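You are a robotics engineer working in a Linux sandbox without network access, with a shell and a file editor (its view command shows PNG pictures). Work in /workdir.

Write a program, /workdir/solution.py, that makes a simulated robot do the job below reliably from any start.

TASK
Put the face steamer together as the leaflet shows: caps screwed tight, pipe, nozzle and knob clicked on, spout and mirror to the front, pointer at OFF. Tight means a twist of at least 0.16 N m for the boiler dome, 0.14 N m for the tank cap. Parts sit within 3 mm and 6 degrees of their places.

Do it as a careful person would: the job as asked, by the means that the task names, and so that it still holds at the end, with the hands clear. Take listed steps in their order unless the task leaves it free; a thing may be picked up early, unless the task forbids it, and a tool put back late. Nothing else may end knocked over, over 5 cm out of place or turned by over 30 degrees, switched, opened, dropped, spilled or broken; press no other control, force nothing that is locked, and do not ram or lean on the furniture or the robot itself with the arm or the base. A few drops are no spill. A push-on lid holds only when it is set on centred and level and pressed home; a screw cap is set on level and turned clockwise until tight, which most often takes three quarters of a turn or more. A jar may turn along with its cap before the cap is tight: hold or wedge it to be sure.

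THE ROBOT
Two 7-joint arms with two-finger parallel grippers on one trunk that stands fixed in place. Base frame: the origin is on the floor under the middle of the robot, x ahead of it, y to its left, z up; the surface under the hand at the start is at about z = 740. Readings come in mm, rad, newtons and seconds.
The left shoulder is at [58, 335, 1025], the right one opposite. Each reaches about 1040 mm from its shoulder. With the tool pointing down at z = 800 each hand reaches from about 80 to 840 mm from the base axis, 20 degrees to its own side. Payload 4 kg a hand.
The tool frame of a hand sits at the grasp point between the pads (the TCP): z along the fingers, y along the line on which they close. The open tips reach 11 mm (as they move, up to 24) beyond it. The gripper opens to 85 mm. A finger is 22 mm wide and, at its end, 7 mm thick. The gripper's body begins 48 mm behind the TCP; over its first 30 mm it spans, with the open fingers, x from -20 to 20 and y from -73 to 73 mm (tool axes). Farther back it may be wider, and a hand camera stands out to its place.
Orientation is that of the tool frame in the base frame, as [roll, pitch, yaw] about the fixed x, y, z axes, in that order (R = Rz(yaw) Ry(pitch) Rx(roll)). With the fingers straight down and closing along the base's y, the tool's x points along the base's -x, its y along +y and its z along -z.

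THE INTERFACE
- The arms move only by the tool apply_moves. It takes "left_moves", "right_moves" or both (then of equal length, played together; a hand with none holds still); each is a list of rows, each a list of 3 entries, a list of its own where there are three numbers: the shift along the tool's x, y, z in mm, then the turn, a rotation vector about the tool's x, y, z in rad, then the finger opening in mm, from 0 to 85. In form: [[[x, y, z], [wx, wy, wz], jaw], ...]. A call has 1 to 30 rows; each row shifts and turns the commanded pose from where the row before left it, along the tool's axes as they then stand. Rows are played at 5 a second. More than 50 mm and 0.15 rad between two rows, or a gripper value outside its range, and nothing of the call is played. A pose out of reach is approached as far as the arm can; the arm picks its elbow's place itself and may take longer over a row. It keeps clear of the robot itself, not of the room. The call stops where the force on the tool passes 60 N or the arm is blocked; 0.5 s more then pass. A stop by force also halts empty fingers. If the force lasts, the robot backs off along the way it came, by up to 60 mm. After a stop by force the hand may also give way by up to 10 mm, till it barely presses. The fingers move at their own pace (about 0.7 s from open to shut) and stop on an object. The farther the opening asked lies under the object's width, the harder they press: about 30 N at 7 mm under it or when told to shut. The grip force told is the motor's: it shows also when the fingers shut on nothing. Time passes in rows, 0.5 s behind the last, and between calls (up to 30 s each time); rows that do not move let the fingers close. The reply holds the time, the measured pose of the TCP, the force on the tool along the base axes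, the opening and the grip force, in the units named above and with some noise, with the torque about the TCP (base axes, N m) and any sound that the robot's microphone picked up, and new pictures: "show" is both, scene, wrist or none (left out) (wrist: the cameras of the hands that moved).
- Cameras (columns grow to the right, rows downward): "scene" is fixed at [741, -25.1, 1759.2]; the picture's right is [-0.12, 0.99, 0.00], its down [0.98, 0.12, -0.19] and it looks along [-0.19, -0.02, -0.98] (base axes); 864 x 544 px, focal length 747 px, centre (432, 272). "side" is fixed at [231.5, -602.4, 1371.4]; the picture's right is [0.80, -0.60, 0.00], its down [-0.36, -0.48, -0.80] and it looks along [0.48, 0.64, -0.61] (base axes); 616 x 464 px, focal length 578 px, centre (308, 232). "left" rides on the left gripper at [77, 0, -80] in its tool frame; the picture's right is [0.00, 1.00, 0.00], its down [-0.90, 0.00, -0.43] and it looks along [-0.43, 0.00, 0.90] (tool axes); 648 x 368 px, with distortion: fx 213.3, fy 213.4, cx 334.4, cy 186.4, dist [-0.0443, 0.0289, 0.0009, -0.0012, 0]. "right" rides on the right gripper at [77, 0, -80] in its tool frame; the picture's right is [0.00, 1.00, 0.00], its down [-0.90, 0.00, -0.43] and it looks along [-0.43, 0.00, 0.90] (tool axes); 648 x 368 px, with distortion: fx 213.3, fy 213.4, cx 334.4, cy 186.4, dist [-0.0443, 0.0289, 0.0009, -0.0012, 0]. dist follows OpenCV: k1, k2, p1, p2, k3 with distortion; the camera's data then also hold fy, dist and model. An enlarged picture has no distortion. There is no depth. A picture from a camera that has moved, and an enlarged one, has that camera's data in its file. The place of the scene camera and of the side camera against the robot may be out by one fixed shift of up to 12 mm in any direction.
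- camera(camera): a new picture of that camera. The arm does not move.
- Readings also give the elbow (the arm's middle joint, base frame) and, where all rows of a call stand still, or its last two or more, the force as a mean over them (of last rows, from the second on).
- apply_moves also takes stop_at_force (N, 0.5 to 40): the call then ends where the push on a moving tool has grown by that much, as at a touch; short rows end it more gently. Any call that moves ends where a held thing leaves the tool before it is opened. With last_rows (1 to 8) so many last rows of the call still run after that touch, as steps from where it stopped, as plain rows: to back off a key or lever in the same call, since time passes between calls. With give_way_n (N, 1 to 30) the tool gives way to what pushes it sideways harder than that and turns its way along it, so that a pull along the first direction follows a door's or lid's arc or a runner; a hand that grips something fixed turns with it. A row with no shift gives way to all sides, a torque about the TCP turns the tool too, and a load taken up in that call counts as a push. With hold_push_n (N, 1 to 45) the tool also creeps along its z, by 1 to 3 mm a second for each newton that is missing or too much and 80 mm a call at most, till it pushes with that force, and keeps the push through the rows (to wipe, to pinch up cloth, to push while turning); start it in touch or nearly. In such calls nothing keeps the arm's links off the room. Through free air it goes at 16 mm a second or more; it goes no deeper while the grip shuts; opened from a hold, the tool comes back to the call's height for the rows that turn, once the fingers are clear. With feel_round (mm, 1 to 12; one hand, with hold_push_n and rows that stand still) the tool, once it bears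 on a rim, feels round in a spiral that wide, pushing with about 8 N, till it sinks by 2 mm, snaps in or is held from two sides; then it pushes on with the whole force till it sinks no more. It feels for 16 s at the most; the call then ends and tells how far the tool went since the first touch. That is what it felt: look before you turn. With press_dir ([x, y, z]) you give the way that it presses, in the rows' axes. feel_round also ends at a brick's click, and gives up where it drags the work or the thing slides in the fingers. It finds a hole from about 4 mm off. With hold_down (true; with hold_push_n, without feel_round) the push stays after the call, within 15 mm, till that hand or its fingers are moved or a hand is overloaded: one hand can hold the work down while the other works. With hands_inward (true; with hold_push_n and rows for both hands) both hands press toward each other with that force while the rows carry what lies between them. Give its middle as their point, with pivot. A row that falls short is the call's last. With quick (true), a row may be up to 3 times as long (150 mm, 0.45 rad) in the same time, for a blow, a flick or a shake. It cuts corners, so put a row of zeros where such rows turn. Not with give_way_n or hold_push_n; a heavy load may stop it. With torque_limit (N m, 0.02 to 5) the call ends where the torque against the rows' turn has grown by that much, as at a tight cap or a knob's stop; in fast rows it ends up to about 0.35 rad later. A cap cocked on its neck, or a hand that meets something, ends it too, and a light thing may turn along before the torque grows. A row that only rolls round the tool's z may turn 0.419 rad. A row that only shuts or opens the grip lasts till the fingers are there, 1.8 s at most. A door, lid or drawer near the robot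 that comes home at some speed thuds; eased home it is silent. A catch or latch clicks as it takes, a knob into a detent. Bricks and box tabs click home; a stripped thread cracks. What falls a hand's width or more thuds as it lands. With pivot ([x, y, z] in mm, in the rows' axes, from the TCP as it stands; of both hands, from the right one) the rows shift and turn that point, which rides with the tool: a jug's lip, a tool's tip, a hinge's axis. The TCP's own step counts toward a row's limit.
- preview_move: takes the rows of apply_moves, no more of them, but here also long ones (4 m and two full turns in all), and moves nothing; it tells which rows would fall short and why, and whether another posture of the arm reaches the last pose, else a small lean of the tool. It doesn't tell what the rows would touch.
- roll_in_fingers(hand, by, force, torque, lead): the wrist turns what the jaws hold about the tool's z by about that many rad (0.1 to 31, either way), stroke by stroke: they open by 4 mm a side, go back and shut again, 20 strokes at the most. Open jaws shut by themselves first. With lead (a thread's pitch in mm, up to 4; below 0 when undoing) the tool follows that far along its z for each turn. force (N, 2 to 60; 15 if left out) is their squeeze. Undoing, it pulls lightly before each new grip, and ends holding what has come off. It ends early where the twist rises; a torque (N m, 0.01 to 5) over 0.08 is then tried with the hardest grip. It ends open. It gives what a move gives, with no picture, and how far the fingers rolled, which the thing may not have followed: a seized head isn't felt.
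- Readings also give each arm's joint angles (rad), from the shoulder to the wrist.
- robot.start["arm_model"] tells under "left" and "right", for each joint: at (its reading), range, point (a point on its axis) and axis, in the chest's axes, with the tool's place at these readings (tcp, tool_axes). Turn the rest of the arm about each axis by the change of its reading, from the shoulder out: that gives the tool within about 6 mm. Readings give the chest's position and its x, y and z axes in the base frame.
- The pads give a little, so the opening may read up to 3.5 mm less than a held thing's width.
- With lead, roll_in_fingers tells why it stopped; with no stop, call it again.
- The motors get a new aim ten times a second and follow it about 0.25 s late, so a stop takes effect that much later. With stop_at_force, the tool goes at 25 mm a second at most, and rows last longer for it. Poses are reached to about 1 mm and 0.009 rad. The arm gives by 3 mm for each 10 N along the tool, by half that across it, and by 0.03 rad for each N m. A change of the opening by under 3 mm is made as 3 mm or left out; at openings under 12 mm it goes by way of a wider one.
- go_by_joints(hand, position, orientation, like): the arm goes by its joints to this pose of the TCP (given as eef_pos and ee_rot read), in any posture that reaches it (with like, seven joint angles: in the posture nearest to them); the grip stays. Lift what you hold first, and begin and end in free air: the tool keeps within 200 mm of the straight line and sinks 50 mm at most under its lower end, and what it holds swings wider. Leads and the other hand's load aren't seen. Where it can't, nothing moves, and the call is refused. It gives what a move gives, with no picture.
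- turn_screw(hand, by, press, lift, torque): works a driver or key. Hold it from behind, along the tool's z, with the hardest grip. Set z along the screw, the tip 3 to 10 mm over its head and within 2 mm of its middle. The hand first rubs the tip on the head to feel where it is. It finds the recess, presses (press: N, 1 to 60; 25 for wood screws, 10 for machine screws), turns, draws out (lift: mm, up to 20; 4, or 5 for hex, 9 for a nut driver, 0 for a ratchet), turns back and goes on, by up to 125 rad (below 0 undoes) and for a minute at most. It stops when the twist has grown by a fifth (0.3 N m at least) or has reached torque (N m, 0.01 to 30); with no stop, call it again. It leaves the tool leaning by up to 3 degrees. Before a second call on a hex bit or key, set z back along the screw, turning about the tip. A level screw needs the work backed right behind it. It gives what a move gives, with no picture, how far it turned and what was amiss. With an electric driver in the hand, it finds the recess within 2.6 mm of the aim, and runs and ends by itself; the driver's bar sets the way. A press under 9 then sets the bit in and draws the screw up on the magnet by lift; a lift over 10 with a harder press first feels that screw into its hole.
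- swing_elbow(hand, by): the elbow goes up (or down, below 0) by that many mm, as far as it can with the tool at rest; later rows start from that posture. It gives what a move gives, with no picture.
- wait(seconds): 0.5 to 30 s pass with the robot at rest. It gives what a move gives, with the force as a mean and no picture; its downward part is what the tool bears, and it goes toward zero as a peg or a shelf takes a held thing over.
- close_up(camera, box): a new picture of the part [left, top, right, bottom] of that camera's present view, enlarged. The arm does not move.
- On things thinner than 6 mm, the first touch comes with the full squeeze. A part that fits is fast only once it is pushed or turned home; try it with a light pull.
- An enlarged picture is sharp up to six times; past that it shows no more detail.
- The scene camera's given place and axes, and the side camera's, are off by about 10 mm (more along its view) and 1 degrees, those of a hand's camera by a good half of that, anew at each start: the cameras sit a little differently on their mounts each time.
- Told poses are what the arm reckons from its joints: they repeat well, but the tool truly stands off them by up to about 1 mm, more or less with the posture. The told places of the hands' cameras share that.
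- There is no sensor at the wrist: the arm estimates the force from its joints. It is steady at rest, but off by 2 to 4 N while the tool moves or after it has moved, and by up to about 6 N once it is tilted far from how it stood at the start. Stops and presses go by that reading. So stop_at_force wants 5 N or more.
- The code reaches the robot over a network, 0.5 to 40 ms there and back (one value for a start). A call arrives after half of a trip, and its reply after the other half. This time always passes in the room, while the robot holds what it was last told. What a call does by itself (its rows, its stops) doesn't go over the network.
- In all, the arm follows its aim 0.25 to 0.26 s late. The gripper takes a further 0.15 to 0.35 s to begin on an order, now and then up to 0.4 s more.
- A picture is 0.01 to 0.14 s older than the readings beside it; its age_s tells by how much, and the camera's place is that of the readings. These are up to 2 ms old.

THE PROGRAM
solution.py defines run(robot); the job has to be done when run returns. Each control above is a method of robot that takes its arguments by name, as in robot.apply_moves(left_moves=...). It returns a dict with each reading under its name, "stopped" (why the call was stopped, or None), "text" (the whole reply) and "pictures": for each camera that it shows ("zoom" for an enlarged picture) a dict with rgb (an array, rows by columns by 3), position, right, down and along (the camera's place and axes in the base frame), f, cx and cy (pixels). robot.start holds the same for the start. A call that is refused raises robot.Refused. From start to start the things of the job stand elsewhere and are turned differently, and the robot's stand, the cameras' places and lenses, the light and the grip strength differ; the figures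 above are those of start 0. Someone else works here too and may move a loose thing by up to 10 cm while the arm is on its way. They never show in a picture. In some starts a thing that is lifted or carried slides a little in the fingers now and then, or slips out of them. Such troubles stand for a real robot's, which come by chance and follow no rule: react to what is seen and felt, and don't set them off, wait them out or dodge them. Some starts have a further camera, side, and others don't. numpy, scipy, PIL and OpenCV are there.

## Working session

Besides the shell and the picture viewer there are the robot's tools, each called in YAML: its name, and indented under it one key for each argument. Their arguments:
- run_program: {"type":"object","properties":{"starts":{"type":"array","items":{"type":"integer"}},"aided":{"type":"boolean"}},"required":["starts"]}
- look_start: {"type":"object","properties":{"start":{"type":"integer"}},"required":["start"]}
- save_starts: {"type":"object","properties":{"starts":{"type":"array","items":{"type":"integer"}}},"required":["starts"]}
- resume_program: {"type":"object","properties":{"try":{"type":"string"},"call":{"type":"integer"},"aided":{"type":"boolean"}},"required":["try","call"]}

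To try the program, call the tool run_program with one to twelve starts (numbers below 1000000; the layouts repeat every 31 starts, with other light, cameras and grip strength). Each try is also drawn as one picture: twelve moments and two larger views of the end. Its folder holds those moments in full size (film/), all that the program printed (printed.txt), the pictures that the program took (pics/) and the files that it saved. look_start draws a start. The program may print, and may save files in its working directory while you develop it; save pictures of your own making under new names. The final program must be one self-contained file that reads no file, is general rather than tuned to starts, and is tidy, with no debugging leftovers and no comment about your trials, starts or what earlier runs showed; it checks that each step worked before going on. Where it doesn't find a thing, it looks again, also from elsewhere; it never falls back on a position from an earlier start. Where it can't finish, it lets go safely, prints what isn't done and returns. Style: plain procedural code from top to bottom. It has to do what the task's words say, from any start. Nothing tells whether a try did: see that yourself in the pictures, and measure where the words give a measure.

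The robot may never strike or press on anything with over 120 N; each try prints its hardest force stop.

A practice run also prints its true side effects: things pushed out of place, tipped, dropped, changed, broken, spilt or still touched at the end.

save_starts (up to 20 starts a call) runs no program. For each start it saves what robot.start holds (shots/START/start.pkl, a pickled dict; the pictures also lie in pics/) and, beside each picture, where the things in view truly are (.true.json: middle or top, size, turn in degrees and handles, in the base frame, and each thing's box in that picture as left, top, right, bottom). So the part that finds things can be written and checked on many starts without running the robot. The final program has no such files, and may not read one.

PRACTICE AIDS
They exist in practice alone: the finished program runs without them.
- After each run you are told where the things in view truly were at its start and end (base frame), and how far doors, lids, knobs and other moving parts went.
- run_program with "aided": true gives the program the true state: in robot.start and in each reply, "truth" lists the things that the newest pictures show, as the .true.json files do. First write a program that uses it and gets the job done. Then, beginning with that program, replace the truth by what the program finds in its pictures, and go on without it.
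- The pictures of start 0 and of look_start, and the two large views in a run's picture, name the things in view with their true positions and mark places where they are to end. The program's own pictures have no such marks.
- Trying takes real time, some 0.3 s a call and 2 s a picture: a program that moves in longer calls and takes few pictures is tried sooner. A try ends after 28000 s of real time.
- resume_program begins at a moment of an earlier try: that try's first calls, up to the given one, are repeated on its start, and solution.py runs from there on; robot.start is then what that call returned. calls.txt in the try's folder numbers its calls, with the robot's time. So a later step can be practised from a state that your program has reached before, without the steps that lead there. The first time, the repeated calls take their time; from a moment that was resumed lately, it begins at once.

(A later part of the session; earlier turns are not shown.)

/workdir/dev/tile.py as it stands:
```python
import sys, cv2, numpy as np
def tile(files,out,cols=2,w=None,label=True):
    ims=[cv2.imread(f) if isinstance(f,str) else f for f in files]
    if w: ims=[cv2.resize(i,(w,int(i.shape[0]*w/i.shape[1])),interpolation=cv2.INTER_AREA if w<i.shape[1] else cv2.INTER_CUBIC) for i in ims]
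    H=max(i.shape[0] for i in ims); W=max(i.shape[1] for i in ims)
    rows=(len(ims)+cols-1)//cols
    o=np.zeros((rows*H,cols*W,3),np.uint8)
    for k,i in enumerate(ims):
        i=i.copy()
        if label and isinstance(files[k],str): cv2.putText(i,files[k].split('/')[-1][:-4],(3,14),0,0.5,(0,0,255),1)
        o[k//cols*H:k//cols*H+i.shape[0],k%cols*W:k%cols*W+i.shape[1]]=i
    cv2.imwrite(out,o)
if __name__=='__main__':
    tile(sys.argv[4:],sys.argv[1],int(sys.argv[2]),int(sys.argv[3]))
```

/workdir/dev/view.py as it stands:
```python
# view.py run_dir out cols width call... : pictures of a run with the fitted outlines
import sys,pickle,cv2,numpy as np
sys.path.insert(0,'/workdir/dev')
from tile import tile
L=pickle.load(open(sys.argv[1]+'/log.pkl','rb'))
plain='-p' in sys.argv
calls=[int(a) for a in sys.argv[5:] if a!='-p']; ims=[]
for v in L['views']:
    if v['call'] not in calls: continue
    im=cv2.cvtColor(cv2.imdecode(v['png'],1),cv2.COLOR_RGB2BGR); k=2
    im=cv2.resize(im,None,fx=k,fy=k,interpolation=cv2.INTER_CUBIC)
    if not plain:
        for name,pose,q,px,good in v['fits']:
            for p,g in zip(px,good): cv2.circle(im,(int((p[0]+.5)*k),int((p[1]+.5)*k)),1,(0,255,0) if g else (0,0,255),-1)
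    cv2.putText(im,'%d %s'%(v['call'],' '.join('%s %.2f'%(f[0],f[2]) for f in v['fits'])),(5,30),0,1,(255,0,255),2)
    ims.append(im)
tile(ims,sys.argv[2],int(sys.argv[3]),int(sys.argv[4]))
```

```bash
cd /workdir; for s in 2 3 4; do echo == $s; sed -n '/===== tank/,/===== filter/p' runs/013_start$s/printed.txt | cut -c1-170 | grep -v stopped; done; python3 dev/view.py runs/013_start3 /tmp/v.png 2 990 57 59 64 70
```

```text
== 2
[46 109] ===== tank real 181 cpu 32
[46 109] plan tank right cost 0.3 lean 0 spin -90 slant 0 turned -180 
[49 118] plan tank right cost 0.4 lean 0 spin -90 slant 0 turned -180 
[51 122]   hover 0.44 [ 0.07  0.1   0.3  -0.01 -0.01 -0.07] true-est [-0.1 -0.7 -0.1] tilt 0/0 yaw 180
[54 128]   grip 52.00 38.20 [ 0.11 -0.51  0.72  0.22 -0.09 -0.14]
[56 133]    miss [-0.23 -0.78  0.67 -0.13 -0.14 -0.19] [0.356, 0.972, -0.475, 0.89, 0.401, 1.353, 2.379]
[57 133]   held 0.49 [-0.06  0.69 -0.21 -0.46 -0.22 -0.04]
[57 133]   held 0.52 [ 0.19  0.72 -0.54 -0.5  -0.12  0.02]
[57 133]        chose 0.52 w 52.00 true-est [ 0.2 -1.   0.1] tilt 0/0 yaw 180
[57 133]   housing 0.62 [-1.18  0.61 -0.51  0.    0.01  0.01]
[59 135]   held 0.56 [-0.15 -0.36 -0.15  0.01 -0.19  0.06]
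[59 135]   held 0.56 [-0.05 -0.36 -0.28  0.01 -0.15  0.05]
[59 135]        chose 0.56 w 52.00 true-est [ 0.3 -1.2  0.6] tilt 0/0 yaw -180
[59 135]   housing 0.67 [ 0.11 -0.05 -0.07  0.01  0.    0.  ]
[60 136]   aim [ 0.26 -0.01 25.09 -0.07 -0.23 -0.15]
[61 138]   down [ 0.39 -0.25  0.09 -0.18 -0.17 -0.15] [-0.8, 0.2, 0.2]
[64 141]   housing 0.77 [-0.15  0.17  0.28 -0.01  0.   -0.06]
[64 141]   check 0.37/0.33 [0.2  0.28 0.45 0.11 0.01 0.45] [-0.45 -0.28  0.2  -0.14  0.47  0.62] true-est [-0.  -0.4  0.2] tilt 0/0 yaw -180
The tank is in place.
[64 141] ===== filter real 238 cpu 35
== 3
[46 114] ===== tank real 188 cpu 31
[46 114] plan tank right cost 1.4 lean 8 spin -90 slant 0 turned -180 
[49 123] plan tank right cost 1.3 lean 8 spin -90 slant 0 turned -180 
[51 127]   hover 0.34 [-0.26  0.3   0.2  -0.01 -0.02  0.15] true-est [ 0.4 -0.4 -0.4] tilt 0/0 yaw -180
[54 134]   grip 52.10 33.60 [-0.03 -0.18  0.36  0.23  0.34  0.02]
[57 139]   held 0.50 [-0.12  0.17 -0.16  0.04 -0.17 -0.09]
[57 139]   held 0.50 [ 0.06  0.18 -0.34  0.04 -0.08 -0.03]
[57 139]        chose 0.50 w 52.10 true-est [ 0.5  0.2 -0.1] tilt 0/1 yaw -180
[57 139]   housing 0.64 [ 0.95 -0.59 -0.09  0.    0.01  0.06]
[59 141]   held 0.48 [ 0.1   0.03  0.06 -0.03  0.07 -0.03]
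[59 141]   held 0.49 [ 0.09  0.02  0.09 -0.03  0.05 -0.02]
[59 141]        chose 0.49 w 52.10 true-est [0.  0.3 0. ] tilt 0/0 yaw -180
[59 141]   housing 0.67 [ 0.18  0.33 -0.08  0.01  0.01 -0.04]
[60 142]   aim [-0.01  0.2  25.08  0.15  0.25 -0.39]
[61 144]   down [ 0.09 -0.47 20.39 -0.37 -0.14 -0.45] [1.6, -1.2, 0.2]
[64 146]   held 0.50 [ 0.09  0.11 -0.07  0.02 -0.12 -0.01]
[64 146]   held 0.51 [ 0.22  0.12 -0.18  0.03 -0.08  0.03]
[64 146]        chose 0.50 w 52.10 true-est [ 1.   0.4 -0. ] tilt 0/0 yaw -180
[64 146]   housing 0.66 [-0.15 -0.02 -0.12  0.01  0.01  0.03]
[65 147]   aim [ 0.   -0.61 25.23  0.14  0.23  0.09]
[66 149]   down [ 0.1  -1.69 20.44 -0.37 -0.16 -0.37] [1.5, -3.0, -0.1]
[69 151]   held 0.48 [ 0.17 -0.09  0.01 -0.04  0.01  0.02]
[69 151]   held 0.47 [ 0.31 -0.1  -0.08 -0.01  0.03  0.06]
[69 151]        chose 0.48 w 52.10 true-est [0.3 0.2 0.3] tilt 0/0 yaw 180
[69 151]   housing 0.66 [ 0.09  0.21 -0.08  0.01  0.01 -0.  ]
[70 153]   aim [ 0.2   0.2  25.12  0.21 -0.42  0.2 ]
[72 155]   down [-0.12 -1.78 20.54 -0.59 -0.13 -0.24] [1.1, -2.1, 1.8]
[75 159]   down [ 0.38 -0.92 20.63 -0.19  0.04  0.14] [0.3, -1.8, -0.6]
[78 162]   down [ 0.39  0.4  19.52  0.21  0.1   0.02] [0.9, -2.4, -1.5]
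[81 166]   down [ 0.58 -0.59 20.63 -0.36 -0.25  0.06] [0.7, -1.6, -0.9]
[84 170]   down [-0.22  0.75  0.63 -0.13 -0.31  0.07] [0.6, -0.8, 1.6]
[87 173]   housing 0.74 [ 0.02 -0.38  0.55  0.   -0.    0.04]
[87 173]   check 0.27/0.27 [-0.07  0.42  0.36 -0.04 -0.12  0.04] [-0.09  0.84  0.55  0.14 -0.12  0.1 ] true-est [ 0.2 -0.4 -0. ] tilt 0/0 yaw -180
The tank is in place.
[87 173] ===== filter real 302 cpu 34
== 4
[46 126] ===== tank real 201 cpu 33
[46 126] plan tank right cost 1.4 lean 0 spin 180 slant 0 turned -90 
[49 135] plan tank right cost 1.4 lean 0 spin 180 slant 0 turned -90 
[51 140]   hover 0.32 [ 0.01 -0.22  0.56 -0.01  0.03 -0.09] true-est [ 0.2  0.8 -0.5] tilt 0/0 yaw 180
[54 146]   grip 52.00 32.70 [-0.12  0.52 -0.31  0.12 -0.07 -0.23]
[56 152]    miss [-0.43 -0.55  0.93  0.09 -0.16  0.43] [0.155, 1.059, -0.665, 0.764, 0.579, 1.447, 2.705]
[57 152]   held 0.52 [-0.29 -0.16 -0.23  0.02 -0.07  0.03]
[57 152]   held 0.53 [-0.16 -0.16 -0.42  0.03 -0.01  0.04]
[57 152]        chose 0.53 w 52.00 true-est [-0.1  1.  -0.6] tilt 0/0 yaw 180
[57 152]   housing 0.73 [ 0.2  -0.2   0.05 -0.    0.01 -0.  ]
[59 154]   held 0.53 [ 0.1  -0.12  0.09 -0.01 -0.09  0.08]
[59 154]   held 0.53 [ 0.05 -0.12  0.17 -0.01 -0.11  0.05]
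[59 154]        chose 0.53 w 52.00 true-est [-0.6  0.4 -0.5] tilt 0/0 yaw -180
[59 154]   housing 0.72 [ 0.2  -0.    0.17 -0.    0.01 -0.02]
[60 155]   aim [-0.27 -0.4  25.3   0.07  0.23  0.21]
[61 156]   down [ 0.4  -0.68 19.41 -0.1  -0.46  0.21] [-0.9, -0.8, -0.9]
[64 158]   held 0.54 [-0.27 -0.01 -0.05  0.03 -0.05 -0.02]
[64 158]   held 0.54 [-0.29 -0.01 -0.07  0.03 -0.05 -0.01]
[64 158]        chose 0.54 w 52.00 true-est [-0.6  1.  -0.4] tilt 1/0 yaw -180
[64 158]   housing 0.72 [-0.1  -0.21 -0.03 -0.    0.01  0.01]
[65 160]   aim [-0.8  -0.13 24.98  0.04  0.34 -0.33]
[66 161]   down [-0.73 -0.31 20.08  0.15  0.39 -0.22] [-1.0, -0.7, 0.9]
[69 164]   held 0.53 [ 0.19  0.26 -0.08 -0.02  0.02 -0.06]
[69 164]   held 0.53 [ 0.3   0.27 -0.22 -0.01  0.06 -0.04]
[69 164]        chose 0.53 w 52.00 true-est [-0.3  0.5  0. ] tilt 0/0 yaw -180
[69 164]   housing 0.72 [-0.05  0.32 -0.29 -0.    0.01 -0.01]
[70 165]   aim [ 0.46 -0.07 25.15  0.34 -0.18 -0.19]
[72 167]   down [-1.31  0.26 20.25  0.05  0.34 -0.02] [-0.2, -1.5, -0.4]
[75 171]   down [-0.74 -1.14 20.15 -0.06  0.05 -0.02] [-0.7, -1.7, 0.5]
[78 174]   down [ 0.29 -1.   20.25 -0.36  0.11  0.04] [-0.4, -1.1, 0.7]
[81 179]   down [0.47 0.22 0.25 0.05 0.05 0.09] [-0.5, -0.5, 2.5]
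[84 181]   housing 0.77 [-0.02  0.01  0.02 -0.    0.   -0.02]
[84 181]   check 0.15/0.16 [0.71 0.35 0.6  0.   0.05 0.16] [ 1.17  0.38  0.86  0.01 -0.14  0.11] true-est [-0.6  0.6  0.2] tilt 0/0 yaw 179
The tank is in place.
[84 181] ===== filter real 310 cpu 36
```

View /tmp/v.png

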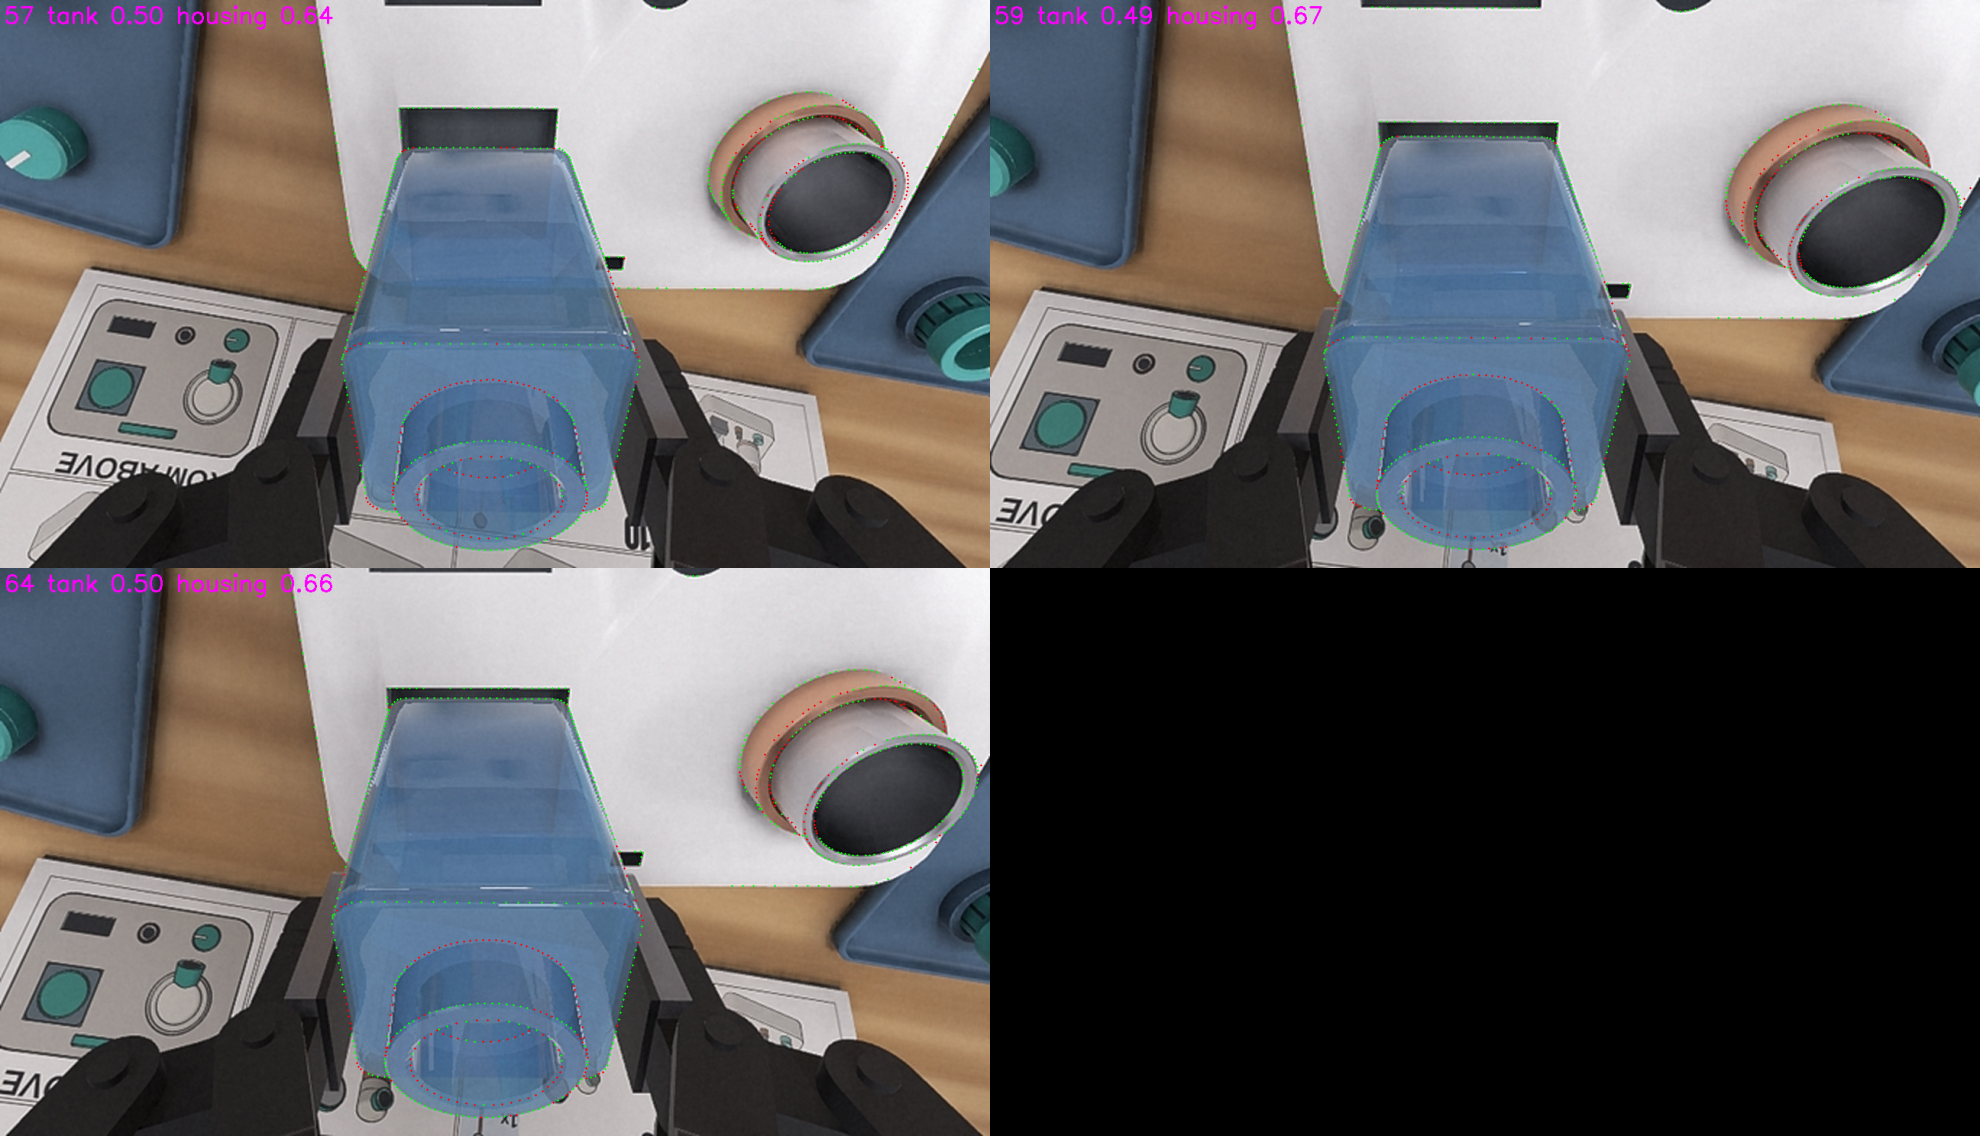

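```bash
cd /workdir && ls -la . src dev | head -100 && wc -l src/*.py && ls runs | tail -30
```

```text
.:
total 108
drwxr-xr-x  9 agent agent  4096 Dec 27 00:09 .
drwxr-xr-x 22 root  root   4096 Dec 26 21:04 ..
drwxr-xr-x  2 agent agent  4096 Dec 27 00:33 dev
drwxr-xr-x  2 agent agent  4096 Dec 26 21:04 pics
drwxr-xr-x 29 agent agent  4096 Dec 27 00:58 runs
drwxr-xr-x 22 agent agent  4096 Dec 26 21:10 shots
-rw-r--r--  1 agent agent 73242 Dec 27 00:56 solution.py
drwxr-xr-x  2 agent agent  4096 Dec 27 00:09 src
drwxr-xr-x  2 agent agent  4096 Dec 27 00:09 src_v1
drwxr-xr-x  3 agent agent  4096 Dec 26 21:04 start0

dev:
total 17396
drwxr-xr-x 2 agent agent    4096 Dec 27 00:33 .
drwxr-xr-x 9 agent agent    4096 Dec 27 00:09 ..
-rw-r--r-- 1 agent agent    3427 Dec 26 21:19 ba.py
-rw-r--r-- 1 agent agent     706 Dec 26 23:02 build.py
-rw-r--r-- 1 agent agent    6037 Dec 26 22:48 he.pkl
-rw-r--r-- 1 agent agent     293 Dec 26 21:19 he0.pkl
-rw-r--r-- 1 agent agent    4306 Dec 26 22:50 kit0.py
-rw-r--r-- 1 agent agent  830414 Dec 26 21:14 leaf_a.png
-rw-r--r-- 1 agent agent  854205 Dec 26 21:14 leaf_b.png
-rw-r--r-- 1 agent agent  843569 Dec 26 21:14 leaf_c.png
-rw-r--r-- 1 agent agent  889916 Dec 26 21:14 leaf_d.png
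-rw-r--r-- 1 agent agent  819154 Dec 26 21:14 leaf_e.png
-rw-r--r-- 1 agent agent  907636 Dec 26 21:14 leaf_f.png
-rw-r--r-- 1 agent agent 5177231 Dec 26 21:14 leaflet.png
-rw-r--r-- 1 agent agent    4277 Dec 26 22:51 lib.py
-rw-r--r-- 1 agent agent    1062 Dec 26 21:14 mosaic.py
-rw-r--r-- 1 agent agent    2236 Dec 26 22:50 pp.pkl
-rw-r--r-- 1 agent agent     309 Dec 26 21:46 show.py
-rw-r--r-- 1 agent agent     474 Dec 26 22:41 show2.py
-rw-r--r-- 1 agent agent    1575 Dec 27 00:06 sim0.py
-rw-r--r-- 1 agent agent     172 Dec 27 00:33 sub.py
-rw-r--r-- 1 agent agent 1698203 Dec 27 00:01 t1.png
-rw-r--r-- 1 agent agent 1974272 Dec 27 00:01 t2.png
-rw-r--r-- 1 agent agent 3673035 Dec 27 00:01 t3.png
-rw-r--r-- 1 agent agent     794 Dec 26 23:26 t_bias.py
-rw-r--r-- 1 agent agent    1709 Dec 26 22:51 t_col.py
-rw-r--r-- 1 agent agent    1079 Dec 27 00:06 t_cuc.py
-rw-r--r-- 1 agent agent    1296 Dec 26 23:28 t_dims.py
-rw-r--r-- 1 agent agent     897 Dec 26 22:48 t_house.py
-rw-r--r-- 1 agent agent     499 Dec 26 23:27 t_look.py
-rw-r--r-- 1 agent agent    1259 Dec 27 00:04 t_mirror.py
-rw-r--r-- 1 agent agent    1140 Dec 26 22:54 t_over.py
-rw-r--r-- 1 agent agent     339 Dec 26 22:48 t_parts.py
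-rw-r--r-- 1 agent agent     939 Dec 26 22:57 t_reach.py
-rw-r--r-- 1 agent agent     770 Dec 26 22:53 t_scene.py
-rw-r--r-- 1 agent agent    1575 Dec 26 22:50 t_shape.py
-rw-r--r-- 1 agent agent     783 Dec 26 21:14 tile.py
-rw-r--r-- 1 agent agent     879 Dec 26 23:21 view.py
-rw-r--r-- 1 agent agent    5208 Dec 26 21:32 xlib.py

src:
total 88
drwxr-xr-x 2 agent agent  4096 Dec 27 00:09 .
drwxr-xr-x 9 agent agent  4096 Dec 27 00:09 ..
-rw-r--r-- 1 agent agent  1812 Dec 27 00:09 a_head.py
-rw-r--r-- 1 agent agent  4282 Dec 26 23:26 b_shapes.py
-rw-r--r-- 1 agent agent  6743 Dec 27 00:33 c_kit.py
-rw-r--r-- 1 agent agent 10903 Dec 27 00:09 d_vision.py
-rw-r--r-- 1 agent agent  9851 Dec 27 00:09 e_arms.py
-rw-r--r-- 1 agent agent 12034 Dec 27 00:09 f_looking.py
-rw-r--r-- 1 agent agent 19953 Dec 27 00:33 g_job.py
-rw-r--r-- 1 agent agent  3606 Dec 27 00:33 z_debug.py
   70 src/a_head.py
   81 src/b_shapes.py
   95 src/c_kit.py
  200 src/d_vision.py
  224 src/e_arms.py
  257 src/f_looking.py
  435 src/g_job.py
   56 src/z_debug.py
 1418 total
002_start0
003_start0
004_start0
005_start0
006_start0
007_start0
008_start0
009_start1
009_start2
009_start3
009_start4
009_start5
009_start6
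009_start7
009_start8
010_start0
011_start0
011_start1
012_start0
013_start1
013_start2
013_start3
013_start4
014_start1
014_start32
014_start35
014_start4
```

```bash
cd /workdir && cat src/a_head.py src/b_shapes.py src/c_kit.py
```

```text
"""Assemble the face steamer in the order of its leaflet.

Lengths are in mm and angles in degrees. Poses are 4 x 4 matrices; a part's frame stands in
the middle of its foot with z up. Things are located by fitting the edges of their shapes
to camera pictures.
"""
from itertools import product
from types import SimpleNamespace as Record

import cv2
import numpy as np
from scipy.optimize import least_squares
from scipy.spatial.transform import Rotation

inverse = np.linalg.inv
norm = np.linalg.norm


# ------------------------------------------------------------------------------------ poses

def shift(x=0.0, y=0.0, z=0.0):
    pose = np.eye(4)
    pose[:3, 3] = x, y, z
    return pose


def turn(axis, angle):
    pose = np.eye(4)
    pose[:3, :3] = Rotation.from_euler(axis, angle, degrees=True).as_matrix()
    return pose


def nudge(step):
    """The pose(s) for step(s) made of a shift and a rotation vector."""
    step = np.asarray(step, float)
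    pose = np.zeros(step.shape[:-1] + (4, 4))
    pose[..., :3, :3] = Rotation.from_rotvec(np.radians(step[..., 3:])).as_matrix()
    pose[..., :3, 3] = step[..., :3]
    pose[..., 3, 3] = 1
    return pose


def step_of(pose):
    return np.r_[pose[:3, 3], np.degrees(Rotation.from_matrix(pose[:3, :3]).as_rotvec())]


def place(pose, points):
    return points @ np.swapaxes(pose[..., :3, :3], -1, -2) + pose[..., None, :3, 3]


def unit(vectors):
    return vectors / np.maximum(norm(vectors, axis=-1, keepdims=True), 1e-9)


def wrap(angle):
    return (angle + 180) % 360 - 180


def yaw_of(pose):
    return np.degrees(np.arctan2(pose[1, 0], pose[0, 0]))


def tilt_of(pose):
    return np.degrees(np.arccos(np.clip(pose[2, 2], -1, 1)))


def gap(a, b):
    """The horizontal distance between two poses."""
    return norm(a[:2, 3] - b[:2, 3])


# ----------------------------------------------------------------------------------- shapes

# Log red / green, log blue / green and log brightness against the picture, then their spreads.
COLOURS = dict(
    teal=(-1.3, 0, 0, 0.35, 0.25, 3), orange=(1.15, -1, -0.5, 0.35, 0.45, 3), yellow=(0.35, -2, 0, 0.3, 0.6, 3),
    white=(0, 0, 0.9, 0.22, 0.22, 0.7), pale=(0, -0.4, 0.9, 0.25, 0.25, 0.8), black=(-0.1, 0.2, -1.6, 0.3, 0.25, 0.7),
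    brown=(0.75, -0.15, -1.4, 0.45, 0.3, 0.8), green=(-0.85, -0.7, -1.8, 0.35, 0.4, 0.9),
    copper=(0.4, -0.2, -0.6, 0.5, 0.35, 1.5), steel=(-0.05, 0.1, 0, 0.3, 0.25, 3),
    glass=(-0.75, 0.55, 0, 0.25, 0.22, 0.8), blue=(-0.45, 0.42, -0.4, 0.25, 0.22, 2),
    shiny=(0, 0, 0, 0.8, 0.9, 3))


def solid(colour, profile, core=(0, 0), sides=48, pose=np.eye(4), spacing=2.0):
    """Sweep a profile of (radius, height) points round a rectangular core.

    The result holds the faces, coloured spots on them, and samples of every edge with the
    normals on its two sides.
    """
    angle = (np.arange(sides) + 0.5) * 2 * np.pi / sides
    around = np.c_[np.cos(angle), np.sin(angle)] / np.cos(np.pi / sides)
    rings = np.array([np.c_[(around * r + np.sign(around) * core) * (r > 0), np.full(sides, z)]
                      for r, z in profile])
    rings = place(pose, rings)
    after = np.roll(rings, -1, axis=1)
    faces = np.stack([rings[:-1], after[:-1], after[1:], rings[1:]], axis=2)
    normals = unit(np.cross(faces[:, :, 2] - faces[:, :, 0], faces[:, :, 3] - faces[:, :, 1]))
    padded = np.concatenate([0 * normals[:1], normals, 0 * normals[:1]])
    start, end, one, other = (np.concatenate(pair).reshape(-1, 3) for pair in (
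        (rings, rings[:-1]), (after, rings[1:]),
        (padded[:-1], normals), (padded[1:], np.roll(normals, 1, axis=1))))
    length = norm(end - start, axis=1)
    count = np.ceil(length / spacing - 0.05).astype(int)
    edge = np.repeat(np.arange(len(count)), count)
    along = np.concatenate([(np.arange(n) + 0.5) / n for n in count if n])
    area = norm(np.cross(faces[:, :, 2] - faces[:, :, 0], faces[:, :, 3] - faces[:, :, 1]), axis=2)
    faces, normals, random = faces.reshape(-1, 4, 3), normals.reshape(-1, 3), np.random.default_rng(0)
    face = random.choice(area.size, int(area.sum() / 6 / spacing ** 2) + 1, p=area.ravel() / area.sum())
    return dict(faces=faces, normals=normals,
                spots=np.einsum('ij,ijk->ik', random.dirichlet(np.ones(4) / 2, len(face)), faces[face]),
                spot_normals=normals[face], spot_colours=np.full(len(face), colour),
                points=start[edge] + along[:, None] * (end - start)[edge],
                tangents=unit(end - start)[edge], one=one[edge], other=other[edge],
                lengths=(length / np.maximum(count, 1))[edge])


def block(colour, size, pose=np.eye(4), spacing=2.0):
    x, y, z = size
    return solid(colour, [(0, 0), (0.5, 0), (0.5, z), (0, z)], (x / 2 - 0.5, y / 2 - 0.5), 4, pose, spacing)


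def patch(colour, size, pose):
    """A flat rectangle, or a disc if one length is given."""
    if len(size) == 1:
        return solid(colour, [(size[0] / 2, 0), (0, 0)], pose=pose)
    return solid(colour, [(0.5, 0), (0, 0)], (size[0] / 2 - 0.5, size[1] / 2 - 0.5), 4, pose)


def joined(*solids):
    return {key: np.concatenate([s[key] for s in solids]) for key in solids[0]}


def moved(shape, pose):
    places = {key: place(pose, shape[key]) for key in ('faces', 'spots', 'points')}
    directions = {key: shape[key] @ pose[:3, :3].T for key in ('normals', 'spot_normals', 'tangents', 'one', 'other')}
    return {**shape, **places, **directions}


def hidden(points, eye, shape):
    """Which points the shape hides from the eye; all are given in the shape's frame."""
    corners = shape['faces'] - eye
    facing = np.einsum('ij,ij->i', shape['normals'], corners[:, 0])
    front = facing < 0
    corners, rays = corners[front], points - eye
    sides = np.cross(corners, np.roll(corners, -1, axis=1))
    inside = np.ones((len(points), len(corners)), bool)
    for k in range(4):
        inside &= rays @ sides[:, k].T <= 1e-6
    hit = facing[front] / np.minimum(rays @ shape['normals'][front].T, -1e-9)
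    return (inside & (hit < 1 - 0.8 / norm(rays, axis=1)[:, None])).any(axis=1)


# ---------------------------------------------------------------------------------- the kit

def rounded(r, z, dr, dz):
    """Profile points of a quarter ellipse from (r, z) to (r - dr, z + dz)."""
    return [(r - dr + dr * np.cos(a), z + dz * np.sin(a)) for a in np.linspace(0, np.pi / 2, 6)]


TABLE, TRAY_FLOOR, DECK = 740, 4, 52
TANK_AT, BOILER_AT, KNOB_AT = shift(55, 22), shift(-52, 15), shift(-58, -50)
VIAL_AT, BATTERY_AT, MIRROR_AT = shift(0, -46), shift(60, -46), shift(2, 60)
SPOUT = shift(z=24.8) @ turn('x', 72)
DISC = shift(z=125) @ turn('x', 90)

TRAY = solid('blue', [(14, 0), (14, 12), (10, 12), (10, TRAY_FLOOR), (0, TRAY_FLOOR)], (106, 131), 16, spacing=6)
HOUSING = joined(
    solid('white', [(22.4, 0)] + rounded(22.4, DECK - 4, 4, 4) + [(0, DECK)], (82.6, 52.6), 32, spacing=4),
    solid('copper', [(25.4, DECK), (25.4, 63.5), (21.6, 63.5), (21.6, 26)], pose=BOILER_AT),
    solid('steel', [(4, DECK), (4, 61), (3, 62), (0, 62)], sides=16, pose=KNOB_AT),
    *[patch('black', size, at @ shift(z=DECK)) for size, at in (
        ((52.8, 52.8), TANK_AT), ((46.8, 18.8), BATTERY_AT), ((10.6, 6.6), MIRROR_AT), ((20.4,), VIAL_AT))])
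SHAPES = dict(
    tank=joined(solid('glass', [(0, 0), (2.7, 0), (5.3, 2.6), (5.3, 80), (0, 80)], (20.3, 20.3), 16),
                solid('glass', [(16.8, 80), (16.8, 92), (12.6, 92), (12.6, 80)])),
    cup=solid('steel', [(0, 0), (18.8, 0), (20.85, 2), (20.85, 55.9), (17.95, 55.3), (17.95, 4)]),
    filter=joined(solid('white', [(0, 0), (9, 0), (11, 2), (11, 61)]),
                  solid('yellow', [(0, 61), (15.4, 61), (15.4, 71), (0, 71)])),
    ring=solid('orange', [(22.1, 0), (25.5, 0), (25.5, 8.1), (22.2, 8.1), (21.6, 7.5), (21.6, 0.5), (22.1, 0)]),
    basket=solid('teal', [(0, 0), (15.7, 0), (17.2, 1.5), (17.2, 20.5), (21, 20.5), (21, 30.9), (15.6, 30.9),
                          (14.1, 29.5), (14.1, 4)]),
    cucumber=joined(solid('green', [(0, 0), (11.9, 0)] + rounded(11.9, 38.7, 1.3, 1.3)), patch('pale', [22.2], shift(z=40))),
    cap=solid('teal', [(0, 0), (22.2, 0), (22.2, 26.5), (20.7, 28), (0, 28)]),
    dome=joined(solid('white', [(0, 0), (30, 0), (30, 56), (27, 62.8), (15.4, 62.8), (15.4, 77.5), (13.9, 79),
                                (10.85, 79), (10.85, 59)]), solid('copper', [(30.2, 3.4), (30.2, 10.9)])),
    knob=joined(solid('teal', [(0, 0.5), (14, 0.5), (14, 15.6), (12.5, 17.1), (0, 17.1)]),
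                patch('white', (12.5, 2.9), shift(6.1, 0, 17.85))),
    vial=joined(solid('brown', [(0, 0), (8.7, 0), (9.7, 1), (9.7, 33.8), (7.4, 35.4)]),
                solid('black', [(7.4, 35.4), (7.4, 47), (6.4, 48), (0, 48)])),
    battery=solid('black', [(0, 0), (0.1, 0), (1.5, 1.5), (1.5, 54.8), (0.3, 56), (0, 56)], (21.2, 7.35), 16),
    pipe=solid('copper', [(0, 0), (19.8, 0), (19.8, 39.9), (12.9, 39.9), (12.9, 52.5), (11.4, 54), (8.85, 54),
                          (8.85, 20)]),
    nozzle=joined(solid('white', [(0, 0), (21, 0)] + rounded(21, 33.8, 13.2, 9.3) + [(0, 43.1)]),
                  solid('teal', [(10.9, 12), (13.9, 37.9), (12.9, 38.9), (10.5, 38.9)], pose=SPOUT),
                  patch('black', [21], SPOUT @ shift(z=38.9))),
    mirror=joined(block('shiny', (9.5, 5.6, 97)), patch('shiny', [51.8], DISC @ shift(z=4.4)),
                  solid('teal', [(0, -5), (28, -5), (29, -4), (29, 3.3), (28, 4.3), (25.9, 4.3)], pose=DISC)))


def kit_part(seat, entry, width, zone, symmetry=0, spins=range(0, 360, 10), **special):
    """What the robot needs to know about a part besides its shape.

    seat      its place on the housing
    entry     how far above that place it can first touch its seat
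    width     its width between the pads, and zone the heights at which they may touch it
    symmetry  the turn after which it is the same again (0: round)
    spins     the turns of the tool against the part at which it can be gripped
    leans     the angles from the vertical at which the tool can take it
    slants    the angles from the horizontal at which the fingers can close on it
    offset    how far from its axis it is gripped
    squeeze   how far under its width the jaws are told to close
    play      how far it may slide and turn in the fingers
    stands    its height over the tray
    likeness  the least score of a true sighting
    finish    whether it is only set in, dropped on, screwed or snapped
    rests     how far above its place it may come to rest before that
    press     the opening of the fingers that press it home, and the height at which they touch it
    """
    usual = dict(leans=(0, 8, 15, 22, 30, -12, -22), slants=(0,), offset=0, squeeze=8,
                 play=(2, 0.3, 3.5, 0.4, 4, 0.5), stands=0, likeness=0.2, finish='set', rests=0, press=None)
    return Record(seat=seat, entry=entry, width=width, zone=zone, symmetry=symmetry, spins=np.array(spins),
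                  **{**usual, **special})


# In the order of the leaflet. The housing's front is its -y side, and OFF lies along its x.
PARTS = dict(
    cup=kit_part(BOILER_AT @ shift(z=26), 37.5, 41.8, (40, 56), likeness=0.26),
    tank=kit_part(TANK_AT @ shift(z=32), 20, 51.6, (52, 80), 90, (0, 90, 180, 270), likeness=0.15),
    filter=kit_part(TANK_AT @ shift(z=63.5), 60.5, 31, (61.7, 71)),
    ring=kit_part(BOILER_AT @ shift(z=64), 18, 6.4, (2.8, 8), leans=(0,), offset=23, squeeze=6.4,
                  play=(1.5, 1, 1.5, 5, 5, 0.5), stands=7.5, finish='drop', rests=15.7, press=(45, 8.1)),
    basket=kit_part(BOILER_AT @ shift(z=61.7), 20.5, 42, (21.3, 31), likeness=0.25),
    cucumber=kit_part(BOILER_AT @ shift(z=66), 27, 24, (28.5, 38.5), squeeze=2),
    dome=kit_part(BOILER_AT @ shift(z=52.7), 53.5, 60, (32, 56), finish='screw', rests=4.5),
    cap=kit_part(TANK_AT @ shift(z=112), 23, 44.6, (6, 26), likeness=0.25, finish='screw', rests=4.5),
    knob=kit_part(KNOB_AT @ shift(z=52.2), 10, 28, (3.5, 16), 360, play=(2, 0.3, 3, 0.4, 4, 4), likeness=0.18,
                  finish='snap', rests=3, press=(0, 17.8)),
    vial=kit_part(VIAL_AT @ shift(z=32), 20, 19.6, (22, 34), likeness=0.15),
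    battery=kit_part(BATTERY_AT @ shift(z=26), 26, 45.6, (32, 55), 180, (90, 270)),
    pipe=kit_part(BOILER_AT @ shift(z=115.8), 16, 39.8, (14, 40), likeness=0.17, finish='snap', rests=6,
                  press=(29, 39.9)),
    nozzle=kit_part(BOILER_AT @ shift(z=155.8), 14, 42, (10, 34), 360,
                    [side + aside for side in (90, 270) for aside in range(-24, 25, 8)],
                    play=(2, 0.3, 3, 0.4, 4, 4), finish='snap', rests=6, press=(0, 43.1)),
    mirror=kit_part(MIRROR_AT @ shift(z=32), 20, 58, (113, 137), 360, (90, 270), play=(2, 0.3, 3, 1.5, 3, 1.5),
                    leans=(0, 8, 15, -8, -15, -22), slants=(0, 10, 18, 25, 32, -10, -20), likeness=0.17))
```

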